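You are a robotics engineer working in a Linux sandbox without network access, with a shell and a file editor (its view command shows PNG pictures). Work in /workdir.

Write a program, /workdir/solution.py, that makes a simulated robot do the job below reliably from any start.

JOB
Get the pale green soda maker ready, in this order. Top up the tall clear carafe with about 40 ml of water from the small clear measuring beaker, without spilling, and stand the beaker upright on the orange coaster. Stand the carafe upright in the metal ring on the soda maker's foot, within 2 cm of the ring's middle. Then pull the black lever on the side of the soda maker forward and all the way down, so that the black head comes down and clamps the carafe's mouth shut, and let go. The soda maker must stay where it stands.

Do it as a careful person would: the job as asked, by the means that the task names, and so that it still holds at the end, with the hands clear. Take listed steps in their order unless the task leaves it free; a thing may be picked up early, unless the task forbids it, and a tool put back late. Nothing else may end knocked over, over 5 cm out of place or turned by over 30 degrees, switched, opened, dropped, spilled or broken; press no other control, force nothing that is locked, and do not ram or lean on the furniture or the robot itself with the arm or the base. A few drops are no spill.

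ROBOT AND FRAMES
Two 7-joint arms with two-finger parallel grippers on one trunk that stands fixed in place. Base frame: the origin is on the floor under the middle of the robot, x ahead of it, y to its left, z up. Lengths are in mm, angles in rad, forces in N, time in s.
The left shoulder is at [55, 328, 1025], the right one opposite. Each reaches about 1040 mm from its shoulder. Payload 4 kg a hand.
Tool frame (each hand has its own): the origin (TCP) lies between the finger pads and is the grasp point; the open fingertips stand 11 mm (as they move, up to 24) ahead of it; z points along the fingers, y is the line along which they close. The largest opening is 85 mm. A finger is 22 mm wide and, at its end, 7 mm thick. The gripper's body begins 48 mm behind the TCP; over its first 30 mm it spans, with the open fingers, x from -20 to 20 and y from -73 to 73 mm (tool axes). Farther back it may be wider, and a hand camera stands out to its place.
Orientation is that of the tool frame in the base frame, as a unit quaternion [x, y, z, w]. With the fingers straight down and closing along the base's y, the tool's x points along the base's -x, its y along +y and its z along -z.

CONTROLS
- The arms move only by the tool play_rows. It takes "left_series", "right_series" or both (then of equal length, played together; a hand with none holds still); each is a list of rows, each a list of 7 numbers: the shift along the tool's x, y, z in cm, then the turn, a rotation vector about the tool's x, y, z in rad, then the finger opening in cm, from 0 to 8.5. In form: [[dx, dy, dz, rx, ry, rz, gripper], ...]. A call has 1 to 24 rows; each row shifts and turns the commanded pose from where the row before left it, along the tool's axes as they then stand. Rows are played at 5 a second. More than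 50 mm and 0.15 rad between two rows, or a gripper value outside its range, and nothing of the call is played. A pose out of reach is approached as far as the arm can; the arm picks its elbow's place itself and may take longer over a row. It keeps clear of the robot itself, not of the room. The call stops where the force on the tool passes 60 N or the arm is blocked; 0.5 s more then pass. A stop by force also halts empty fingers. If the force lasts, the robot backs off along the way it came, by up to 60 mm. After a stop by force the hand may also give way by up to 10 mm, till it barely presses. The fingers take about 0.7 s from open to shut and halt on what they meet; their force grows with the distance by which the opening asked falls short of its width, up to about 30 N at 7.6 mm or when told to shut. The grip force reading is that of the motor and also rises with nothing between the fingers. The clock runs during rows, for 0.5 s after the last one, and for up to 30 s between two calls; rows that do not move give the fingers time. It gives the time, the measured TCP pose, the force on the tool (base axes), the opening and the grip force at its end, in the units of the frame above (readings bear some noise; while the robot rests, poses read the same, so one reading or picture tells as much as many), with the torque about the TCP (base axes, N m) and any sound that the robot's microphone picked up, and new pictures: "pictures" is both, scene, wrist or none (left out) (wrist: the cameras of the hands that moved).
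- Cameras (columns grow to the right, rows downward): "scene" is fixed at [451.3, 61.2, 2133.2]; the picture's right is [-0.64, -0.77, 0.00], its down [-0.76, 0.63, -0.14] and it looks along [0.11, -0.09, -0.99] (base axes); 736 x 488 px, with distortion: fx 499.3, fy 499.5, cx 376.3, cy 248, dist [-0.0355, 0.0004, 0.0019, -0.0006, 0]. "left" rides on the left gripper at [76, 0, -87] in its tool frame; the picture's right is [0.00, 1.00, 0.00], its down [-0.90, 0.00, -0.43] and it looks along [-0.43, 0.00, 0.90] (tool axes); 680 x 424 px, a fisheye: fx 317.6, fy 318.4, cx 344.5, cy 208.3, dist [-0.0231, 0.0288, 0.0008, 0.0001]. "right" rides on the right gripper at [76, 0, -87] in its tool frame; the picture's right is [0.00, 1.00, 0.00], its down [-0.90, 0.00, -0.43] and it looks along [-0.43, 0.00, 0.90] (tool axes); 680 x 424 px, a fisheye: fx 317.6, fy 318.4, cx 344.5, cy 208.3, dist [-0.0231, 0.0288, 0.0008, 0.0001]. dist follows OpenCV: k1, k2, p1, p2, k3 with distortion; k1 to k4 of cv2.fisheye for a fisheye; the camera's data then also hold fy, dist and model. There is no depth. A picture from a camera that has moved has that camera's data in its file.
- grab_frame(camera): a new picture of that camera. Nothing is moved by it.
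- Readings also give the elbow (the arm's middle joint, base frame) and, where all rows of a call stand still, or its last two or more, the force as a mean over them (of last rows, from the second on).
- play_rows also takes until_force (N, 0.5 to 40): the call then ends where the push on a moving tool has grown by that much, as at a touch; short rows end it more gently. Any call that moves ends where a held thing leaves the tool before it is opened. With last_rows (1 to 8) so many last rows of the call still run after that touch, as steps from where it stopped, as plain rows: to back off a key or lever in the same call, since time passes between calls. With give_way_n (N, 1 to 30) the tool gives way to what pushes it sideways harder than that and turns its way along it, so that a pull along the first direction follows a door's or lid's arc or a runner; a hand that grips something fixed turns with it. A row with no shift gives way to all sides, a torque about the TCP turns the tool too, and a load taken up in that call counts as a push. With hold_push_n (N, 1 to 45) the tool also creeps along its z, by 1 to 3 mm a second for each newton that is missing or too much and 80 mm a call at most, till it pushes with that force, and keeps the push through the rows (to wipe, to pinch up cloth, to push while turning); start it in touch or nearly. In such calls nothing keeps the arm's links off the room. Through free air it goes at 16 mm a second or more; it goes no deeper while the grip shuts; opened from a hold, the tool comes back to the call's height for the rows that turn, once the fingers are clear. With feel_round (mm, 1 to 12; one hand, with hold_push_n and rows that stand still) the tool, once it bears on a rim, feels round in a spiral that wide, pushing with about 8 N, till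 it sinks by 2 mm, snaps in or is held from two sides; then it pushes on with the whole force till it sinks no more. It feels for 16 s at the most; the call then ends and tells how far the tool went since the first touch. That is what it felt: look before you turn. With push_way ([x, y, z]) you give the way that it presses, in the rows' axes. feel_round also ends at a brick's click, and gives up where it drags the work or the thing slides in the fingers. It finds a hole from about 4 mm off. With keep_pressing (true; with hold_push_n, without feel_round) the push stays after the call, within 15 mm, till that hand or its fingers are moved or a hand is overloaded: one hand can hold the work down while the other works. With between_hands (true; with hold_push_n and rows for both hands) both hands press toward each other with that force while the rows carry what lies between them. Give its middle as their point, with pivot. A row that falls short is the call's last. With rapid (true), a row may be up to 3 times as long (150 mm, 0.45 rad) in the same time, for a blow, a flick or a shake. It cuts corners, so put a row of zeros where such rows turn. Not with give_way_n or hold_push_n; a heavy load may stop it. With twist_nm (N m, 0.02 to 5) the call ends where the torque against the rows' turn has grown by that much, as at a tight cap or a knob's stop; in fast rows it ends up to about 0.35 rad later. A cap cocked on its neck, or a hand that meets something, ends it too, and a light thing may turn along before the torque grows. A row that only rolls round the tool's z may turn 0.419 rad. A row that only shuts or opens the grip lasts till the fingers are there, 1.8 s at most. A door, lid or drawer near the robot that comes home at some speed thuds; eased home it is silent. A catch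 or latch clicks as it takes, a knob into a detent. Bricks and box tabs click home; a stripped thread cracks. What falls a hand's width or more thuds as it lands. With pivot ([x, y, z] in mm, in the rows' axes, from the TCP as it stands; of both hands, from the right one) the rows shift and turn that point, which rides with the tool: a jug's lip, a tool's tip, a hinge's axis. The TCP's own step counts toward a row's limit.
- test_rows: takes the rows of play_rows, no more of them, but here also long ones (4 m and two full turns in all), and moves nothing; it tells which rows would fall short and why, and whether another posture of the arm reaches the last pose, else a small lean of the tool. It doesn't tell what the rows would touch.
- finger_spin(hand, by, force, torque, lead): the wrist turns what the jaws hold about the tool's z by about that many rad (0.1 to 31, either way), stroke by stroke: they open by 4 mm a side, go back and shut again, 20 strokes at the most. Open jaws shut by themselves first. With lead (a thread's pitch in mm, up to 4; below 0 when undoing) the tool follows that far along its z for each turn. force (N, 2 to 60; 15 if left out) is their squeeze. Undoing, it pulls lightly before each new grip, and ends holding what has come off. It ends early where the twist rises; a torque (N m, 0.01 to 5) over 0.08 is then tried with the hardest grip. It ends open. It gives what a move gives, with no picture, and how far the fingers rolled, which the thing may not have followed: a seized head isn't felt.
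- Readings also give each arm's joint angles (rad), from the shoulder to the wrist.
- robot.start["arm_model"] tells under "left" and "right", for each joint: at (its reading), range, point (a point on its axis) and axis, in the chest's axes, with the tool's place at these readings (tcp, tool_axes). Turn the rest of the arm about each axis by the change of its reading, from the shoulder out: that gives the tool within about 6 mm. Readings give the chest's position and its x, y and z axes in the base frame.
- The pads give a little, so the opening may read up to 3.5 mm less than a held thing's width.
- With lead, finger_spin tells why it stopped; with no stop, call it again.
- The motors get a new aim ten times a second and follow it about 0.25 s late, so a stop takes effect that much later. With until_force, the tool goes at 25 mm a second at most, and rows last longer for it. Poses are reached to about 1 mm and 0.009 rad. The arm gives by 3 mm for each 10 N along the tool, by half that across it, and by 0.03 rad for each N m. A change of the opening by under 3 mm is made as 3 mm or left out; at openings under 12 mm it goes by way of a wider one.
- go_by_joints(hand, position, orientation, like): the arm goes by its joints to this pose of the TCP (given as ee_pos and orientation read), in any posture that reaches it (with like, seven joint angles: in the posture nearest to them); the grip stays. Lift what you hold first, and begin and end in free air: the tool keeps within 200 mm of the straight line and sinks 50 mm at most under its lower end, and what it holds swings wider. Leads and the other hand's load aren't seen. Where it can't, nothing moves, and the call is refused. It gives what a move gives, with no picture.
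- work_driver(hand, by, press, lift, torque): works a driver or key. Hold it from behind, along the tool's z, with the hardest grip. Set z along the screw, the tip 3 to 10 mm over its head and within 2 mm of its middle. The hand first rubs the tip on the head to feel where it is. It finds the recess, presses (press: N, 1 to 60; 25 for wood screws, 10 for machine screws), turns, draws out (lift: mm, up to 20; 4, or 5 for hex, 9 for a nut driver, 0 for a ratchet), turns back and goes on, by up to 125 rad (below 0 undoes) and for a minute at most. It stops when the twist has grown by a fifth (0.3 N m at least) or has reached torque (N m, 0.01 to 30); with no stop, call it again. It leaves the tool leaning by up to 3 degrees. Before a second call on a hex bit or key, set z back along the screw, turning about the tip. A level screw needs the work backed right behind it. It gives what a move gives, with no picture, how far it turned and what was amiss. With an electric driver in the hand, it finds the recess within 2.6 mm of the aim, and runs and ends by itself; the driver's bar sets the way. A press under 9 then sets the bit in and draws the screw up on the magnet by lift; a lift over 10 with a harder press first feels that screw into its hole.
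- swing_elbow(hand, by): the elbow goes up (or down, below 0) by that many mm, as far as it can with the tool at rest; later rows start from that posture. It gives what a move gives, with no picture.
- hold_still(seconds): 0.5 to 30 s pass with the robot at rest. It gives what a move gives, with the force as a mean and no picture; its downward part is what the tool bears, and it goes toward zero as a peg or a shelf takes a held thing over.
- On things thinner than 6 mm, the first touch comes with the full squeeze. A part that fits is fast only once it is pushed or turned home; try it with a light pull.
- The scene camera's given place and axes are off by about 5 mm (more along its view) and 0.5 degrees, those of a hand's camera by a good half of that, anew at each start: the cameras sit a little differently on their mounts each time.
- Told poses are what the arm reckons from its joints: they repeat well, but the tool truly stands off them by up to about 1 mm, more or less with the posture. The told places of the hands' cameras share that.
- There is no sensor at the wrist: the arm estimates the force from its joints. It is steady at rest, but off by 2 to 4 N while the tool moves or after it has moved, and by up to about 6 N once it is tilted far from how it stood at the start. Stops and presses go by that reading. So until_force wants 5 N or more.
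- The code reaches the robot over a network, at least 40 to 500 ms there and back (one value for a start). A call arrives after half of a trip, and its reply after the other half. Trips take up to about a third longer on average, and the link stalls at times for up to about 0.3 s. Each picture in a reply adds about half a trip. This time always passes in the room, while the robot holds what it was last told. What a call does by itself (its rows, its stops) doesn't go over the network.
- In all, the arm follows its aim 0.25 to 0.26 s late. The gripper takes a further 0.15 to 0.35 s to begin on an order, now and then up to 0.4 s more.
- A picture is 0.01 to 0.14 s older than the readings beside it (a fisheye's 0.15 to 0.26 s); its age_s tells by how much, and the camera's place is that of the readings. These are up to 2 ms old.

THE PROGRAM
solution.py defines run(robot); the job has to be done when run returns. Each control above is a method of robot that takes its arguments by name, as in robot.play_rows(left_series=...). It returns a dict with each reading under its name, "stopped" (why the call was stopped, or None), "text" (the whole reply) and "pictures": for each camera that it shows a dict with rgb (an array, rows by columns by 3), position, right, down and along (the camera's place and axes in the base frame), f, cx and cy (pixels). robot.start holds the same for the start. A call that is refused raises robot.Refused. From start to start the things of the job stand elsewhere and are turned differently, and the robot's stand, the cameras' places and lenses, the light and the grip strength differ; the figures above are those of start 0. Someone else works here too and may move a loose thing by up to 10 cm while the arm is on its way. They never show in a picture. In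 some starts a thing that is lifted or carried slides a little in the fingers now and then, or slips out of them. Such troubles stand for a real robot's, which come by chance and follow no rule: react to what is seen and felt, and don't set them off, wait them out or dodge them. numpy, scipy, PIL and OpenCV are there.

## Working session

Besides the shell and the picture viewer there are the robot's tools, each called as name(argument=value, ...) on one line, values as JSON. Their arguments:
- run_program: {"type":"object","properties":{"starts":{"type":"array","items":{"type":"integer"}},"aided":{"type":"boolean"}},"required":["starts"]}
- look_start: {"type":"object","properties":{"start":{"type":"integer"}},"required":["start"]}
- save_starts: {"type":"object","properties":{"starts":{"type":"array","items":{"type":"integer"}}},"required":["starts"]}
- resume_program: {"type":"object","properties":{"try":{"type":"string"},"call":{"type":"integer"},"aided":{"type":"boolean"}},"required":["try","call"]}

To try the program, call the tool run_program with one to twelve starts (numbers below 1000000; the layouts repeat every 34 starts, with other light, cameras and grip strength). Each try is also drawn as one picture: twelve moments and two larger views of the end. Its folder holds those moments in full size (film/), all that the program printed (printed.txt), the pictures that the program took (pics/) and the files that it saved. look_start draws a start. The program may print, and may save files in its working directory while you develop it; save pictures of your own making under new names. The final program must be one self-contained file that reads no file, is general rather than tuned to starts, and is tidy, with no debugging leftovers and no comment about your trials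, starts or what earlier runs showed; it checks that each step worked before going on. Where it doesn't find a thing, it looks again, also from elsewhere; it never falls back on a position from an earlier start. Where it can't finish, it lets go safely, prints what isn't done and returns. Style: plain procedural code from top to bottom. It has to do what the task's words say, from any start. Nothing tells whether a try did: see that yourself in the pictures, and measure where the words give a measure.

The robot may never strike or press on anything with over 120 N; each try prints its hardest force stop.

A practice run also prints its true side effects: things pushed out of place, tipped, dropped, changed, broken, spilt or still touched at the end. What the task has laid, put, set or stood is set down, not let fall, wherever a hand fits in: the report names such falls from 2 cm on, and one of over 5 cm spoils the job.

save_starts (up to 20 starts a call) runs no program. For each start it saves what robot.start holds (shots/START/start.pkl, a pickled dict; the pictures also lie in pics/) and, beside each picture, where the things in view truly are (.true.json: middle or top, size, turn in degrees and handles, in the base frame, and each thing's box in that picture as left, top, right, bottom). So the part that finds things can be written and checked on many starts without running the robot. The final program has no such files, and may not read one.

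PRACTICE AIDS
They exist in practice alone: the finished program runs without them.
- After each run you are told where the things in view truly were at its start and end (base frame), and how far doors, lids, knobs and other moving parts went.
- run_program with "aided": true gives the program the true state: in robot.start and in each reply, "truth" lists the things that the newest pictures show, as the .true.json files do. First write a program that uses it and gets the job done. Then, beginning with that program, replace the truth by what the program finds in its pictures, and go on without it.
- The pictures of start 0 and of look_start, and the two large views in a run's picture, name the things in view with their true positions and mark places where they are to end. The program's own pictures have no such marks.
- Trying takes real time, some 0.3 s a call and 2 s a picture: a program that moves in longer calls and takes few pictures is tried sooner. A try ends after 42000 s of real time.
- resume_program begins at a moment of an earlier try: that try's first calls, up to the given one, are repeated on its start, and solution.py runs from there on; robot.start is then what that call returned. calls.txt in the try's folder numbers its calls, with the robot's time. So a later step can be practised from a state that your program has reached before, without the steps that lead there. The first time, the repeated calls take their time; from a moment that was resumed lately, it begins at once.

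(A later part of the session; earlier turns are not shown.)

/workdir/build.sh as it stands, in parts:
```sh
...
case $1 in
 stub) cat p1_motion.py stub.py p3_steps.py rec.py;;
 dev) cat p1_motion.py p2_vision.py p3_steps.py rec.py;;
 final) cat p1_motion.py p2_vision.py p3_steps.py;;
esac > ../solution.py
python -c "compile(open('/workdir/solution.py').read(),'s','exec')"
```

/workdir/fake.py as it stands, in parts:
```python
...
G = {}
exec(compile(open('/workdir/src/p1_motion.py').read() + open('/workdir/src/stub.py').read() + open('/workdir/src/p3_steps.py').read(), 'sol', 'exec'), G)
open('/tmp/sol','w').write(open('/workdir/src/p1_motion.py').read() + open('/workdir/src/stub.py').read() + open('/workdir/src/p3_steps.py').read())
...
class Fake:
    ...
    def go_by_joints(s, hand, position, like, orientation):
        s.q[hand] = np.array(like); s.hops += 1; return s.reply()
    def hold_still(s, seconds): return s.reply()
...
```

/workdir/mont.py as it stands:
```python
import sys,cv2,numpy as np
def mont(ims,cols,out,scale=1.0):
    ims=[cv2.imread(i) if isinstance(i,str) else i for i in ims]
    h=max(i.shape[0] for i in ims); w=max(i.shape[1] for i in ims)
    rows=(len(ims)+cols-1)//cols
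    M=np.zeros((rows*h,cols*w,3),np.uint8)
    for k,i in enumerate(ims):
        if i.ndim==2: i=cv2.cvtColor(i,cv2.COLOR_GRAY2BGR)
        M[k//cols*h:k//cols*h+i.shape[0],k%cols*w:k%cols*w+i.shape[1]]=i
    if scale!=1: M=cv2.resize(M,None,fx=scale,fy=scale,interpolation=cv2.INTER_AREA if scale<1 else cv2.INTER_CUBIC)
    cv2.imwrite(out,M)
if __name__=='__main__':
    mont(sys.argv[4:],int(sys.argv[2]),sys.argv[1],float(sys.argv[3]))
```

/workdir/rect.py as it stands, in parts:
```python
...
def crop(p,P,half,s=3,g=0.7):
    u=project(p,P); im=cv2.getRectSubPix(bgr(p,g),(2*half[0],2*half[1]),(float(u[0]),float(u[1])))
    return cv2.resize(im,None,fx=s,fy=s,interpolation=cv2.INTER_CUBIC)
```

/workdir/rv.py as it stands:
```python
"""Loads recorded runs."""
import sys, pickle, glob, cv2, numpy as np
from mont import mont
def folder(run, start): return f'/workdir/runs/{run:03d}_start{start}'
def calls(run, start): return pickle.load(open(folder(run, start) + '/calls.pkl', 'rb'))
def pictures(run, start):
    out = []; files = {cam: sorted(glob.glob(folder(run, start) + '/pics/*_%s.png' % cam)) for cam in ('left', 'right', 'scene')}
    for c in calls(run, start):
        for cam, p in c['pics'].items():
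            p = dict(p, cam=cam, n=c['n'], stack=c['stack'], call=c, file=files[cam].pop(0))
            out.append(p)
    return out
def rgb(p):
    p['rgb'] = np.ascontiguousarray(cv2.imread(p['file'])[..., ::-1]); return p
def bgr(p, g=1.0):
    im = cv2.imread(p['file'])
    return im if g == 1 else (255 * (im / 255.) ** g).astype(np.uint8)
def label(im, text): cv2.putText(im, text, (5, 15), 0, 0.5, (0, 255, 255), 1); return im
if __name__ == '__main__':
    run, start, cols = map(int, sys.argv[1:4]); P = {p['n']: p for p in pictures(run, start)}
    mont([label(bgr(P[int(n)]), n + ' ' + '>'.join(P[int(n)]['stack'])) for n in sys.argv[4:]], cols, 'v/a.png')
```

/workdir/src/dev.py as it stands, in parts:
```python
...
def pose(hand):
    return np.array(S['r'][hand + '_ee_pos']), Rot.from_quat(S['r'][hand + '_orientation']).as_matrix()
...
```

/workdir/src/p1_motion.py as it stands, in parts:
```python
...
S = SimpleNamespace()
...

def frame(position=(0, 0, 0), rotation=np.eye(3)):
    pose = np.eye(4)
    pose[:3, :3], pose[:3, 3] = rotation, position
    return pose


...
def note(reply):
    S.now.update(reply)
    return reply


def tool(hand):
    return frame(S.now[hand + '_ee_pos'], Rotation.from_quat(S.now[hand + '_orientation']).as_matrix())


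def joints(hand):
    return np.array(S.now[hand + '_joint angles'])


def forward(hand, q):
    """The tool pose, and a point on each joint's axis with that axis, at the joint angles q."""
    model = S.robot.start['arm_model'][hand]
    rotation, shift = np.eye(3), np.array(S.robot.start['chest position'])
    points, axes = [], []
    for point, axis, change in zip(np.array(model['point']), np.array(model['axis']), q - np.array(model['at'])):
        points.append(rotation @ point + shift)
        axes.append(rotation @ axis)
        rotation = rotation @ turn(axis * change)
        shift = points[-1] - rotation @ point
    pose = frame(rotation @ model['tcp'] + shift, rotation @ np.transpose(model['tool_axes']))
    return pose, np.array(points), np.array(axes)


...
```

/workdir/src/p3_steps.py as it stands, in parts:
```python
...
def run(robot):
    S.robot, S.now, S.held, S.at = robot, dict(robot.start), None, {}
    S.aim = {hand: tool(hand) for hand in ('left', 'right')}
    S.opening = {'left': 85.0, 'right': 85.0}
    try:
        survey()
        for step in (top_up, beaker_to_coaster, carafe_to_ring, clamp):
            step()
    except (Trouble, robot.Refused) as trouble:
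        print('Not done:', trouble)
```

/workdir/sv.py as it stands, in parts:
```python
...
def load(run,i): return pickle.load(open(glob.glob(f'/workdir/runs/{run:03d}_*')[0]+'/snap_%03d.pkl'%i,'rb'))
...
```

```bash
cd /workdir; cat > replay.py <<'EOF'
"""Replays a recorded try through the present sources. replay.py RUN START [stub|dev]"""
import sys, os, traceback, numpy as np, rv
def source(kind):
    text = ''.join(open('/workdir/src/' + f).read() for f in ('p1_motion.py', 'stub.py' if kind == 'stub' else 'p2_vision.py', 'p3_steps.py'))
    name = '/tmp/sol_%s.py' % kind; open(name, 'w').write(text); G = {'log': print}
    exec(compile(text, name, 'exec'), G); return G
class End(BaseException): pass
class Replay:
    class Refused(Exception): pass
    def __init__(s, run, start):
        s.calls, s.pics, s.k = rv.calls(run, start), rv.pictures(run, start), 0
        s.start = s.reply(0)
    def reply(s, k):
        return dict(s.calls[k]['reply'], pictures={p['cam']: rv.rgb(p) for p in s.pics if p['n'] == k})
    def __getattr__(s, method):
        def call(**args):
            s.k += 1
            if s.k >= len(s.calls) or s.calls[s.k]['method'] != method:
                s.next = method, args; raise End()
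            return s.reply(s.k)
        return call
if __name__ == '__main__':
    G = source(sys.argv[3] if len(sys.argv) > 3 else 'dev'); r = Replay(int(sys.argv[1]), int(sys.argv[2]))
    if len(sys.argv) > 4: G['log'] = lambda *a: None
    try: G['run'](r)
    except End:
        print('ended at', r.k, [f.name for f in traceback.extract_tb(sys.exc_info()[2])])
        m, a = r.next
        if 'like' in a: print(m, a['hand'], np.round(a['position']), np.round(a['like'], 2), 'from', G['tool'](a['hand'])[:3, 3], G['joints'](a['hand']))
EOF
python replay.py 10 7 stub q; python replay.py 10 24 stub q; python -c "
import pickle; s=pickle.load(open('shots/0/start.pkl','rb')); print(s['arm_model']['left']['range'])"
```

```text
ended at 46 ['<module>', 'run', 'beaker_to_coaster', 'take_beaker', 'put_aside', 'travel', 'hop', 'call']
go_by_joints left [ 670.  190. 1054.] [ 0.22  0.86  0.    0.51 -0.    1.77 -0.48] from [ 597.8   99.4 1182.9] [ 0.363  0.361 -0.065  1.063  0.028  1.297  2.442]
ended at 31 ['<module>', 'run', 'top_up', 'travel', 'hop', 'call']
go_by_joints left [ 580.   23. 1183.] [ 0.64  0.71  0.02  0.4   0.2   1.88 -0.02] from [ 547.7  119.3 1173.1] [ 0.374  0.414  0.072  0.944 -0.154  1.614 -2.51 ]
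[[-3.05433, 3.05433], [-2.19911, 2.19911], [-3.05433, 3.05433], [0.03491, 2.53073], [-3.05433, 3.05433], [-2.04204, 2.04204], [-3.05433, 3.05433]]
```

```bash
cd /workdir; python - <<'EOF'
import rv, glob, numpy as np
Q=[]
for f in glob.glob('runs/009_*')+glob.glob('runs/010_*'):
    run,start=int(f[5:8]),int(f.split('start')[1])
    C=rv.calls(run,start)
    for c in C:
        if c['method']=='go_by_joints':
            h=c['args']['hand']; q=np.array(c['reply'][h+'_joint angles']); Q.append((q,np.array(c['args']['like']),h,start,c['stack']))
q=np.array([a[0] for a in Q]); l=np.array([a[1] for a in Q])
print(len(q), q.min(0), q.max(0), np.abs(q-l).max(0))
for i in np.argsort(q[:,3])[:8]: print(q[i], np.round(l[i],2), Q[i][2:])
for i in np.argsort(-q[:,5])[:8]: print(q[i], np.round(l[i],2), Q[i][2:])
EOF
cat > solution.py <<'EOF'
import numpy as np
from scipy.spatial.transform import Rotation
EOF
cat src/p1_motion.py > solution.py; cat >> solution.py <<'EOF'

def run(robot):
    first = robot.start
    S.robot, S.now, S.held, S.at = robot, dict(robot.start), None, {}
    print(list(robot.start))
    import pickle
    if 'arm_model' not in robot.start:
        robot.start.update(ARM)
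    S.aim = {hand: tool(hand) for hand in ('left', 'right')}
EOF
python - <<'EOF'
import pickle
import sys; sys.path.insert(0,'/workdir')
import rv
C=rv.calls(10,24); r=C[0]['reply']
open('/workdir/solution.py','a').write('''    if 'left_ee_pos' not in S.now: note(robot.hold_still(seconds=0.5))
''' if 0 else '')
s=open('/workdir/solution.py').read()
s=s.replace("    S.aim = {hand: tool(hand) for hand in ('left', 'right')}\n","    note(robot.hold_still(seconds=0.5))\n")
s+='''    a = joints('left'); b = np.array([0.64, 0.71, 0.02, 0.4, 0.2, 1.88, -0.02])
    for k in (1, 0.25, 0.5, 0.75, 0.85, 0.95, 1):
        q = a + (b - a) * k; pose = forward('left', q)[0]
        try:
            r = note(robot.go_by_joints(hand='left', position=pose[:3, 3].tolist(), like=q.tolist(), orientation=Rotation.from_matrix(pose[:3, :3]).as_quat().tolist()))
            print(k, 'ok', np.round(q, 2), r['left_joint angles'], r['time'])
        except robot.Refused as e: print(k, np.round(q, 2), e)
ARM = %r
''' % dict(arm_model=r['arm_model'], **{'chest position': r['chest position']})
open('/workdir/solution.py','w').write(s)
EOF
```

```text
447 [-0.939 -0.93  -0.941  0.34  -1.503 -1.421 -2.869] [1.374 0.939 0.805 2.464 1.756 1.986 2.845] [0.38562792 0.22844617 0.28173946 0.15809648 0.45704936 0.69312682
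 0.1444608 ]
[ 0.461  0.939  0.061  0.34  -0.047  1.866 -0.993] [ 0.45  0.93  0.01  0.35 -0.    1.86 -1.01] ('left', 3, ['top_up', 'take_beaker', 'take', 'travel', 'hop'])
[ 0.578  0.836  0.063  0.344 -0.045  1.962  0.431] [ 0.57  0.83  0.02  0.35 -0.02  1.96  0.43] ('left', 12, ['beaker_to_coaster', 'take_beaker', 'put_aside', 'travel', 'hop'])
[ 0.668  0.709 -0.005  0.468  0.     1.545  0.012] [ 0.67  0.71 -0.    0.46 -0.    1.55  0.01] ('left', 3, ['top_up', 'travel', 'hop'])
[ 0.433  0.864  0.038  0.497 -0.031  1.782 -0.415] [ 0.43  0.86  0.    0.51 -0.    1.77 -0.42] ('left', 3, ['beaker_to_coaster', 'take_beaker', 'put_aside', 'travel', 'hop'])
[ 0.297  0.86   0.031  0.503 -0.023  1.778  0.155] [ 0.29  0.86 -0.    0.51  0.    1.77  0.15] ('left', 4, ['beaker_to_coaster', 'take_beaker', 'put_aside', 'travel', 'hop'])
[ 0.623  0.86   0.044  0.504 -0.033  1.775  0.195] [ 0.61  0.87 -0.    0.49  0.    1.78  0.19] ('left', 12, ['top_up', 'take_beaker', 'take', 'travel', 'hop'])
[ 0.48   0.682 -0.042  0.515  0.028  1.529  0.   ] [ 0.49  0.67 -0.    0.53 -0.    1.52  0.01] ('left', 16, ['top_up', 'travel', 'hop'])
[ 0.442  0.648 -0.042  0.585  0.024  1.491  0.002] [ 0.46  0.65 -0.    0.58 -0.    1.49  0.01] ('left', 8, ['top_up', 'travel', 'hop'])
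[ 0.429  0.482 -0.007  0.674  0.005  1.986  0.7  ] [ 0.42  0.48 -0.03  0.68  0.01  1.98  0.69] ('left', 23, ['top_up', 'travel', 'hop'])
[ 0.353  0.386  0.014  0.771 -0.003  1.983  0.124] [ 0.34  0.39 -0.01  0.77  0.    1.98  0.12] ('left', 4, ['beaker_to_coaster', 'take_beaker', 'put_aside', 'travel', 'hop'])
[ 0.288  0.513 -0.012  0.648  0.003  1.983 -0.511] [ 0.31  0.51  0.03  0.65 -0.02  1.98 -0.5 ] ('left', 14, ['top_up', 'travel', 'hop'])
[ 0.271  0.459 -0.005  0.698 -0.002  1.981 -0.239] [ 0.29  0.46  0.05  0.7  -0.02  1.98 -0.22] ('left', 18, ['top_up', 'travel', 'hop'])
[ 0.356  0.518  0.058  0.649 -0.03   1.974 -0.871] [ 0.36  0.52  0.06  0.65 -0.03  1.97 -0.87] ('left', 2, ['top_up', 'travel', 'hop'])
[ 0.312  0.459 -0.051  0.705  0.028  1.972  1.7  ] [ 0.33  0.46  0.    0.71 -0.    1.97  1.72] ('left', 7, ['top_up', 'travel', 'hop'])
[ 0.435  0.44   0.012  0.733 -0.007  1.97  -0.949] [ 0.45  0.44  0.05  0.74 -0.03  1.97 -0.93] ('left', 0, ['top_up', 'travel', 'hop'])
[ 0.304  0.543  0.047  0.63  -0.03   1.97  -0.51 ] [ 0.3   0.54  0.04  0.63 -0.02  1.97 -0.51] ('left', 18, ['top_up', 'travel', 'hop'])
```

resume_program(try="010_start24", call=30)

```text
start 24: the program ran to its end; ended at 105 s after 8 calls; force stops 0; side effects: egg measure is still touched; picture: runs/011_start24/film.png
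truly, at the start (base frame, mm): small measuring beaker middle [537.0, 125.0, 945.0], turned -27.0 degrees; soda carafe middle [533.0, 26.0, 1007.0], turned 94.0 degrees; cork coaster middle [856.0, 120.0, 913.0], turned 1.0 degrees; soda maker stand top [705.0, -10.0, 926.0], turned -90.0 degrees; soda maker clamp lever middle [720.0, -64.0, 1268.0], turned to 0.1 degrees (shut 0.0, open 85.0); strawberry middle [500.0, -338.0, 929.0], turned -154.0 degrees; strawberry middle [531.0, -297.0, 929.0], turned 86.0 degrees; blue berry dish middle [530.0, -320.0, 921.0], turned 90.0 degrees; strawberry middle [554.0, -330.0, 930.0], turned -29.0 degrees; yellow pasta dish middle [565.0, 370.0, 936.0], turned 90.0 degrees; pasta maker start button middle [651.0, 325.0, 1123.0], slid to -0.0 (shut 0.0, open 3.0); pasta die ring middle [639.0, 370.0, 1035.0], turned to 60.0 degrees (shut 0.0, open 60.0); white milk pitcher middle [520.0, -100.0, 972.0], turned -90.0 degrees; blender speed dial middle [667.0, -320.0, 995.0], turned to 0.0 degrees (shut 0.0, open 120.0); blender jug middle [760.0, -345.0, 1163.0], turned -90.0 degrees; blender lid middle [760.0, -320.0, 1272.0], turned -90.0 degrees
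truly, at the end (base frame, mm): small measuring beaker middle [598.0, 26.0, 1176.0], turned 177.0 degrees; soda carafe middle [533.0, 26.0, 1007.0], turned 94.0 degrees; cork coaster middle [856.0, 120.0, 913.0], turned 1.0 degrees; soda maker stand top [705.0, -10.0, 926.0], turned -90.0 degrees; soda maker clamp lever middle [720.0, -64.0, 1268.0], turned to 0.1 degrees (shut 0.0, open 85.0); soda maker head middle [705.0, -10.0, 1182.0], slid to 0.2 (shut 0.0, open 53.0); white milk pitcher middle [520.0, -100.0, 972.0], turned -90.0 degrees; soda maker gas button middle [730.0, -10.0, 1274.0], slid to -0.0 (shut 0.0, open 8.0); soda maker middle [750.0, -10.0, 1086.0], turned -90.0 degrees; strawberry middle [531.0, -297.0, 929.0], turned 86.0 degrees; blue berry dish middle [530.0, -320.0, 921.0], turned 90.0 degrees; strawberry middle [500.0, -338.0, 929.0], turned -154.0 degrees; strawberry middle [554.0, -330.0, 930.0], turned -29.0 degrees; blender speed dial middle [667.0, -320.0, 995.0], turned to 0.0 degrees (shut 0.0, open 120.0); pasta maker start button middle [651.0, 325.0, 1123.0], slid to -0.0 (shut 0.0, open 3.0); blender jug middle [760.0, -345.0, 1163.0], turned -90.0 degrees
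truly, parts that move: soda maker clamp lever turns from 0 (shut) to 85 (open) degrees: 0.1 at the start, 0.1 to 0.1 on the way, 0.1 at the end; pasta maker start button slides from 0 (shut) to 3 (open) mm: -0 at the start, -0 to -0 on the way, -0 at the end; pasta die ring turns from 0 (shut) to 60 (open) degrees: 60 at the start, 60 to 60 on the way, 60 at the end; blender speed dial turns from 0 (shut) to 120 (open) degrees: 0 at the start, 0 to 0 on the way, 0 at the end; soda maker head slides from 0 (shut) to 53 (open) mm: 0.2 at the start, 0.2 to 0.2 on the way, 0.2 at the end; soda maker gas button slides from 0 (shut) to 8 (open) mm: -0 at the start, -0 to -0 on the way, -0 at the end; pasta maker lid turns from 0 (shut) to 98 (open) degrees: -0 at the start, -0 to -0 on the way, -0 at the end; cutlery top drawer slides from 0 (shut) to 445 (open) mm: 0 at the start, 0 to 0 on the way, 0 at the end
['stopped', 'text', 'time', 'left_ee_pos', 'left_orientation', 'left_ft_force', 'left_moment', 'left_finger_gap', 'left_grasp_force', 'left_joint angles', 'left_elbow', 'right_ee_pos', 'right_orientation', 'right_ft_force', 'right_moment', 'right_finger_gap', 'right_grasp_force', 'right_joint angles', 'right_elbow', 'chest position', 'chest axes', 'taken', 'pictures', 'arm_model']
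1 [ 0.64  0.71  0.02  0.4   0.2   1.88 -0.02] it found no way there; nothing moved
0.25 ok [ 0.44  0.49  0.06  0.81 -0.07  1.68 -1.89] [0.436, 0.487, 0.045, 0.808, -0.054, 1.679, -1.894] 95.8
0.5 ok [ 0.51  0.56  0.05  0.67  0.02  1.75 -1.26] [0.508, 0.56, 0.045, 0.674, 0.023, 1.745, -1.269] 98.4
0.75 ok [ 0.57  0.64  0.03  0.54  0.11  1.81 -0.64] [0.569, 0.637, 0.023, 0.534, 0.115, 1.815, -0.646] 101.1
0.85 ok [ 0.6   0.67  0.03  0.48  0.15  1.84 -0.39] [0.592, 0.67, -0.002, 0.469, 0.164, 1.848, -0.4] 102.6
0.95 ok [ 0.63  0.7   0.02  0.43  0.18  1.87 -0.14] [0.616, 0.7, -0.019, 0.417, 0.213, 1.873, -0.157] 104.2
1 ok [ 0.64  0.71  0.02  0.4   0.2   1.88 -0.02] [0.632, 0.71, -0.026, 0.405, 0.239, 1.876, -0.033] 105.4
```

View /workdir/runs/010_start12/film.png

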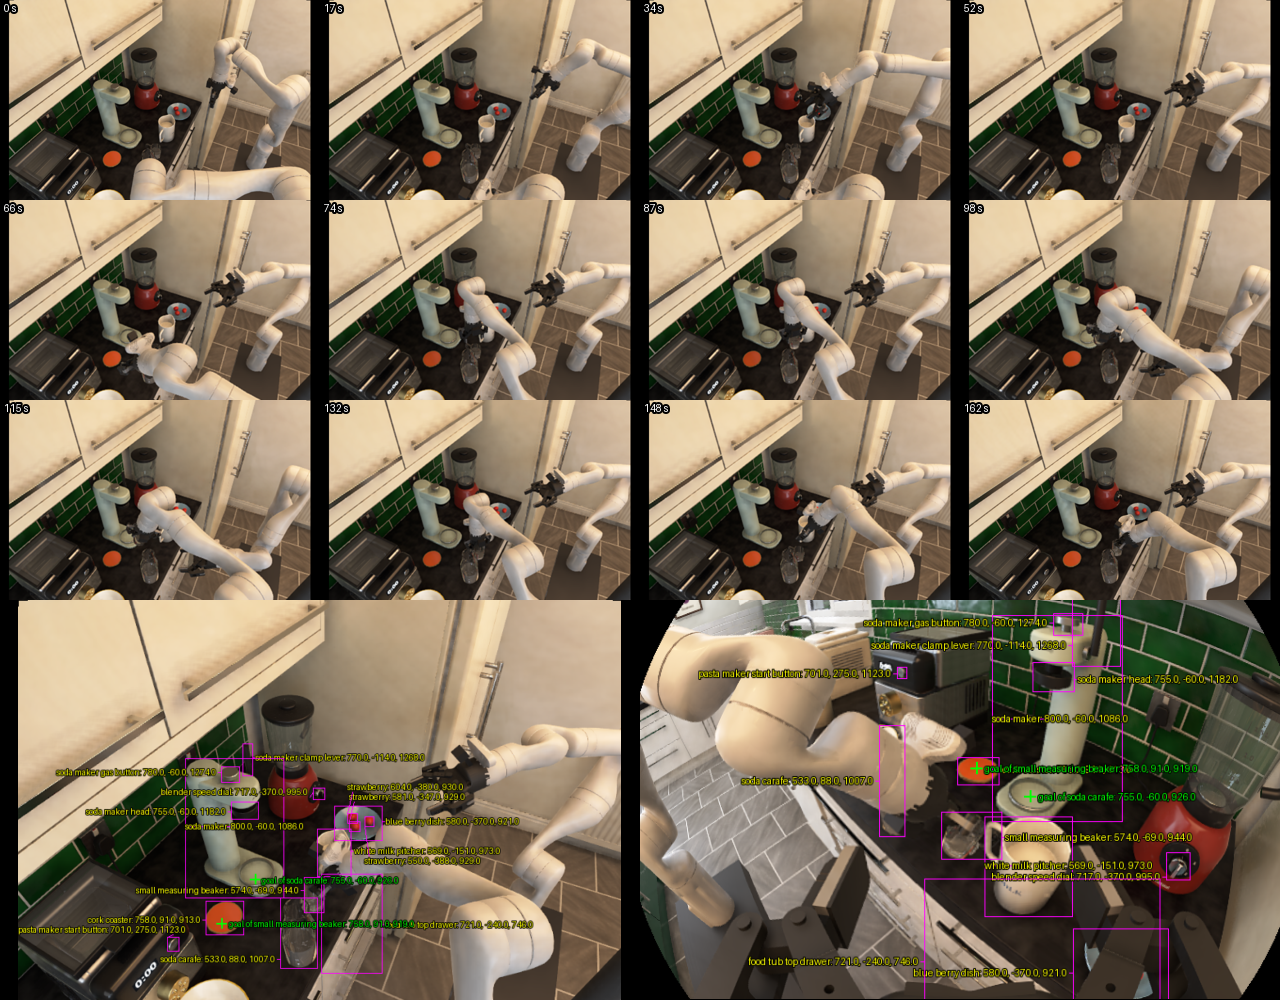

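```bash
cd /workdir; cat mont.py; cat rect.py; python - <<'EOF'
import rv
for p in rv.pictures(10,12): print(p['n'],p['cam'],'>'.join(p['stack']), p['call']['held'])
print({k:v for k,v in rv.pictures(10,12)[4].items() if k not in('call',)})
c=rv.calls(10,12)[-1]
for t in c['reply'].get('truth',[]): print(t)
print(rv.calls(10,12)[-2]['reply']['truth'][:3])
EOF
```

```text
import sys,cv2,numpy as np
def mont(ims,cols,out,scale=1.0):
    ims=[cv2.imread(i) if isinstance(i,str) else i for i in ims]
    h=max(i.shape[0] for i in ims); w=max(i.shape[1] for i in ims)
    rows=(len(ims)+cols-1)//cols
    M=np.zeros((rows*h,cols*w,3),np.uint8)
    for k,i in enumerate(ims):
        if i.ndim==2: i=cv2.cvtColor(i,cv2.COLOR_GRAY2BGR)
        M[k//cols*h:k//cols*h+i.shape[0],k%cols*w:k%cols*w+i.shape[1]]=i
    if scale!=1: M=cv2.resize(M,None,fx=scale,fy=scale,interpolation=cv2.INTER_AREA if scale<1 else cv2.INTER_CUBIC)
    cv2.imwrite(out,M)
if __name__=='__main__':
    mont(sys.argv[4:],int(sys.argv[2]),sys.argv[1],float(sys.argv[3]))
import sys; sys.path.insert(0,'/workdir/src')
from base import project, rays, heading, UP
from rv import *
def rect(p,o,ex,ey,xr,yr,s=5,g=0.7,tick=10):
    xs=np.arange(xr[0],xr[1],1/s); ys=np.arange(yr[1],yr[0],-1/s)
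    P=np.array(o,float)+xs[None,:,None]*np.array(ex)+ys[:,None,None]*np.array(ey)
    uv=project(p,P).astype(np.float32)
    im=cv2.remap(bgr(p,g),uv[...,0],uv[...,1],cv2.INTER_CUBIC)
    for x in range(int(np.ceil(xr[0]/tick))*tick,int(xr[1]),tick):
        cv2.putText(im,str(x),(int((x-xr[0])*s)-8,im.shape[0]-4),0,0.35,(0,255,255),1)
        for y in range(int(np.ceil(yr[0]/tick))*tick,int(yr[1]),tick):
            cv2.circle(im,(int((x-xr[0])*s),int((yr[1]-y)*s)),1,(0,255,255),-1)
    for y in range(int(np.ceil(yr[0]/tick))*tick,int(yr[1]),tick):
        cv2.putText(im,str(y),(0,int((yr[1]-y)*s)+4),0,0.35,(0,255,255),1)
    return im
def facing(p,o,xr,yr,**k):
    d=np.array(o,float)-p['position']; az=np.arctan2(d[1],d[0])
    return rect(p,o,heading(az-np.pi/2),UP,xr,yr,**k)
def crop(p,P,half,s=3,g=0.7):
    u=project(p,P); im=cv2.getRectSubPix(bgr(p,g),(2*half[0],2*half[1]),(float(u[0]),float(u[1])))
    return cv2.resize(im,None,fx=s,fy=s,interpolation=cv2.INTER_CUBIC)
0 scene  None
0 right  None
0 left  None
4 right survey>look None
6 right survey>look None
8 right survey>look None
12 left survey>look None
15 left survey>look None
18 left survey>look None
19 scene survey>look None
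22 left top_up>take_beaker>take>find_again>look None
27 left top_up>take_beaker>take>check_grip>look beaker
32 right top_up>find_again>look beaker
34 left top_up>check_grip>look beaker
35 right top_up>find_again>look beaker
37 right top_up>look beaker
40 right top_up>look beaker
42 right top_up>look beaker
43 left top_up>check_grip>look beaker
49 left beaker_to_coaster>take_beaker>put_aside>check_grip>look beaker
59 left beaker_to_coaster>take_beaker>take>find_again>look None
64 left beaker_to_coaster>take_beaker>take>check_grip>look beaker
{'position': array([ 401.9,  -69.4, 1300.5]), 'right': array([ 0.3581, -0.9337,  0.0051]), 'down': array([-0.7056, -0.2741, -0.6534]), 'along': array([ 0.6115,  0.2304, -0.7571]), 'f': 317.6, 'cx': 344.5, 'cy': 208.3, 'fy': 318.4, 'dist': array([-0.0231,  0.0288,  0.0008,  0.0001]), 'model': 'fisheye', 'age_s': 0.216, 'cam': 'right', 'n': 6, 'stack': ['survey', 'look'], 'file': '/workdir/runs/010_start12/pics/009_right.png'}
{'name': 'small measuring beaker', 'centre': [578.0, -58.0, 943.0], 'size': [91.0, 52.0, 70.0], 'yaw': 138.0, 'tilt': 24, 'foot_top_z': [891.0, 996.0], 'handles': [[605.0, -82.0, 931.0]]}
{'name': 'soda carafe', 'centre': [533.0, 88.0, 1007.0], 'size': [78.0, 78.0, 194.0], 'yaw': -45.0, 'tilt': 0, 'foot_top_z': [910.0, 1104.0]}
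{'name': 'cork coaster', 'centre': [758.0, 91.0, 913.0], 'size': [96.0, 96.0, 6.0], 'yaw': 29.0, 'tilt': 0, 'foot_top_z': [910.0, 916.0]}
{'name': 'soda maker stand', 'top': [755.0, -60.0, 926.0], 'size': [86.0, 86.0], 'yaw': -90.0}
{'name': 'soda maker clamp lever', 'centre': [770.0, -114.0, 1268.0], 'handles': [[770.0, -116.0, 1300.0]], 'moves': 'turns', 'axis': [0.0, -1.0, 0.0], 'pivot': [770.0, -110.0, 1232.0], 'now': 0.1, 'shut_open': [0.0, 85.0]}
{'name': 'white milk pitcher', 'centre': [570.0, -150.0, 972.0], 'size': [130.0, 90.0, 125.0], 'yaw': -90.0, 'tilt': 0, 'foot_top_z': [910.0, 1035.0], 'handles': [[570.0, -93.0, 979.0]]}
{'name': 'soda maker head', 'centre': [755.0, -60.0, 1182.0], 'moves': 'slides', 'axis': [0.0, 0.0, -1.0], 'now': 0.2, 'shut_open': [0.0, 53.0]}
{'name': 'soda maker', 'centre': [800.0, -60.0, 1086.0], 'size': [125.0, 230.0, 352.0], 'yaw': -90.0, 'tilt': 0, 'foot_top_z': [910.0, 1262.0]}
{'name': 'strawberry', 'centre': [581.0, -347.0, 929.0], 'size': [30.0, 34.0, 30.0], 'yaw': 86.0, 'tilt': 17, 'foot_top_z': [910.0, 949.0]}
{'name': 'blue berry dish', 'centre': [580.0, -370.0, 921.0], 'size': [150.0, 150.0, 22.0], 'yaw': 90.0, 'tilt': 0, 'foot_top_z': [910.0, 932.0]}
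{'name': 'strawberry', 'centre': [604.0, -380.0, 930.0], 'size': [30.0, 34.0, 30.0], 'yaw': -29.0, 'tilt': 12, 'foot_top_z': [911.0, 949.0]}
{'name': 'soda maker gas button', 'centre': [780.0, -60.0, 1274.0], 'handles': [[780.0, -60.0, 1280.0]], 'moves': 'slides', 'axis': [0.0, 0.0, -1.0], 'now': -0.0, 'shut_open': [0.0, 8.0]}
{'name': 'strawberry', 'centre': [550.0, -388.0, 929.0], 'size': [30.0, 34.0, 30.0], 'yaw': -154.0, 'tilt': 33, 'foot_top_z': [907.0, 951.0]}
{'name': 'blender speed dial', 'centre': [717.0, -370.0, 995.0], 'handles': [[718.0, -370.0, 995.0]], 'moves': 'turns', 'axis': [1.0, 0.0, -0.06], 'pivot': [729.0, -370.0, 994.0], 'now': 0.0, 'shut_open': [0.0, 120.0]}
{'name': 'food tub top drawer', 'centre': [721.0, -240.0, 746.0], 'handles': [[476.0, -240.0, 768.0]], 'moves': 'slides', 'axis': [-1.0, 0.0, 0.0], 'now': 0.0, 'shut_open': [0.0, 445.0]}
{'name': 'pasta maker start button', 'centre': [701.0, 275.0, 1123.0], 'handles': [[698.0, 275.0, 1123.0]], 'moves': 'slides', 'axis': [1.0, 0.0, 0.0], 'now': -0.0, 'shut_open': [0.0, 3.0]}
[{'name': 'small measuring beaker', 'centre': [563.0, -26.0, 970.0], 'size': [91.0, 52.0, 70.0], 'yaw': 176.0, 'tilt': 0, 'foot_top_z': [935.0, 1005.0], 'handles': [[602.0, -29.0, 973.0]]}, {'name': 'soda carafe', 'centre': [533.0, 88.0, 1007.0], 'size': [78.0, 78.0, 194.0], 'yaw': -45.0, 'tilt': 0, 'foot_top_z': [910.0, 1104.0]}, {'name': 'cork coaster', 'centre': [758.0, 91.0, 913.0], 'size': [96.0, 96.0, 6.0], 'yaw': 29.0, 'tilt': 0, 'foot_top_z': [910.0, 916.0]}]
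```

```bash
cd /workdir; python rv.py 10 12 2 4 6 8 12 15 18
```

```text
(no output)
```

View /workdir/v/a.png

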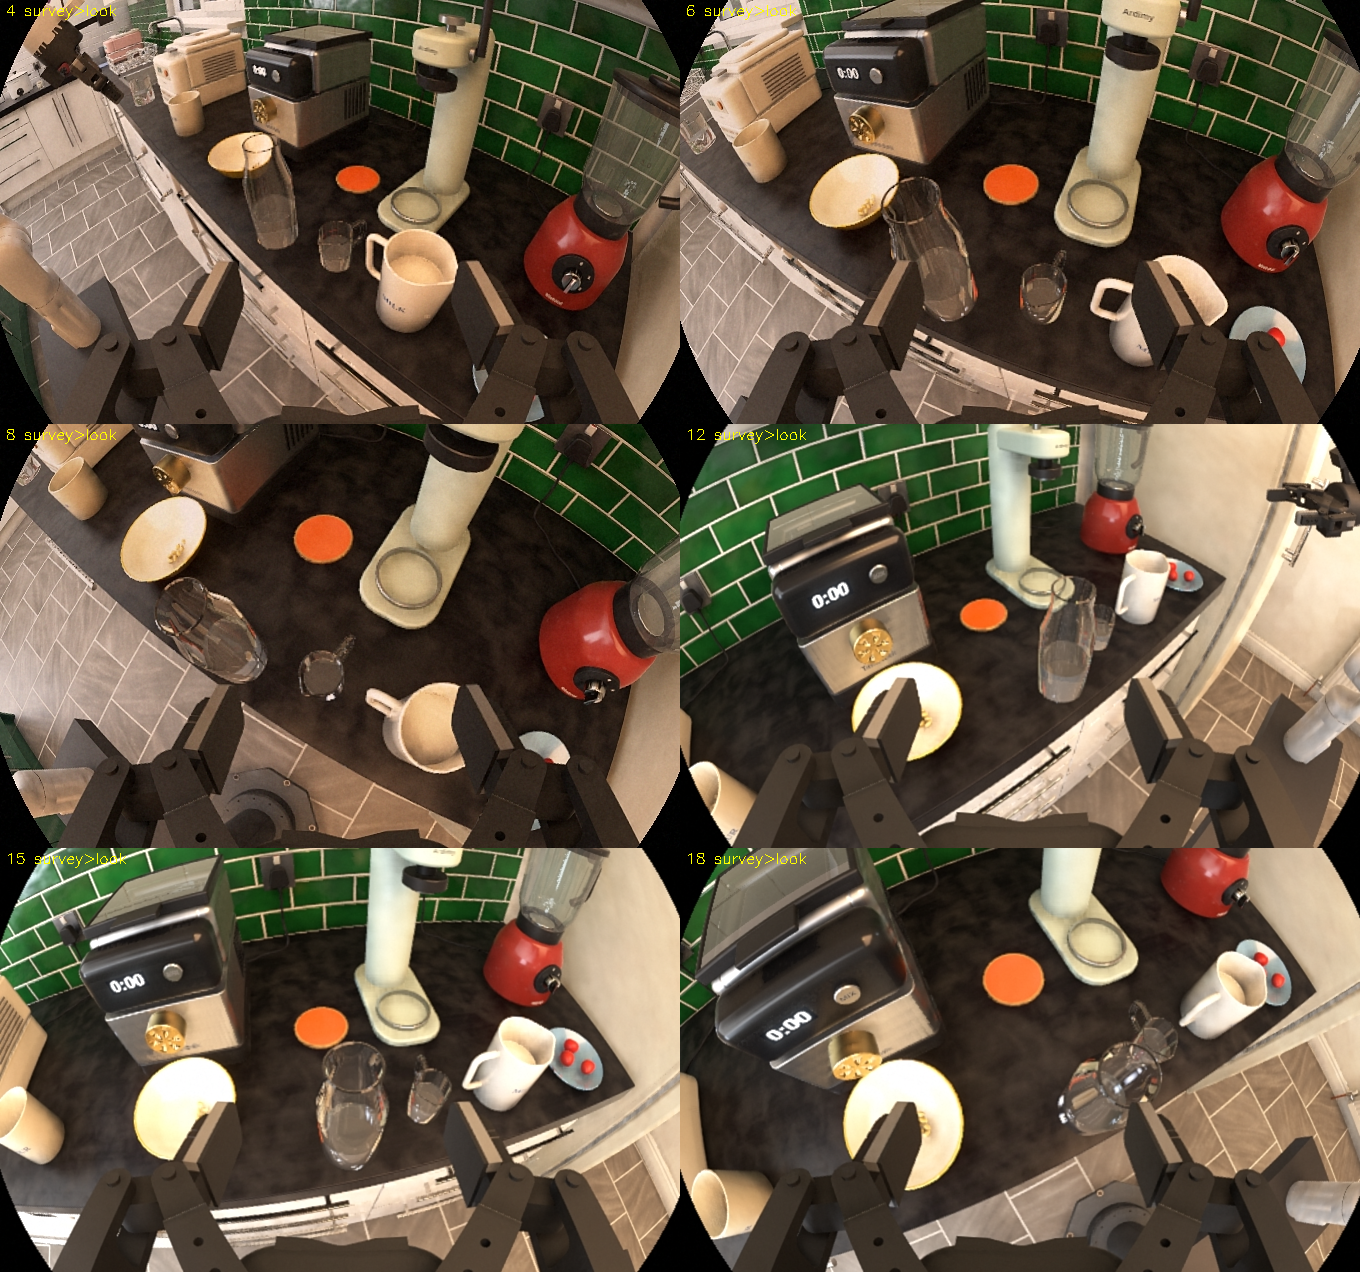

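```bash
cd /workdir; grep -h "moved" runs/009_*/log.txt runs/010_*/log.txt | awk '$4>6' | head; python - <<'EOF'
from rect import *
ims=[]
for run,start in ((10,0),(10,3),(9,5)):
    for p in pictures(run,start):
        if p['cam']=='left' and p['stack'][-2:]==['find_again','look'] and 'take_beaker' in p['stack'] and p['call']['held'] is None:
            P=p['call']['at']['beaker'][:3,3]+[0,0,40]
            ims.append(label(crop(p,P,(110,80),2,0.7),'%d %d'%(start,p['n'])))
    for p in pictures(run,start):
        if p['cam']=='left' and p['stack'][-2:]==['check_grip','look'] and p['call']['held']=='beaker':
            ims.append(label(cv2.resize(bgr(p,0.7)[104:,120:560],None,fx=1,fy=1),'%d %d'%(start,p['n']))); break
mont(ims,3,'v/a.png')
EOF
```

```text
(no output)
```

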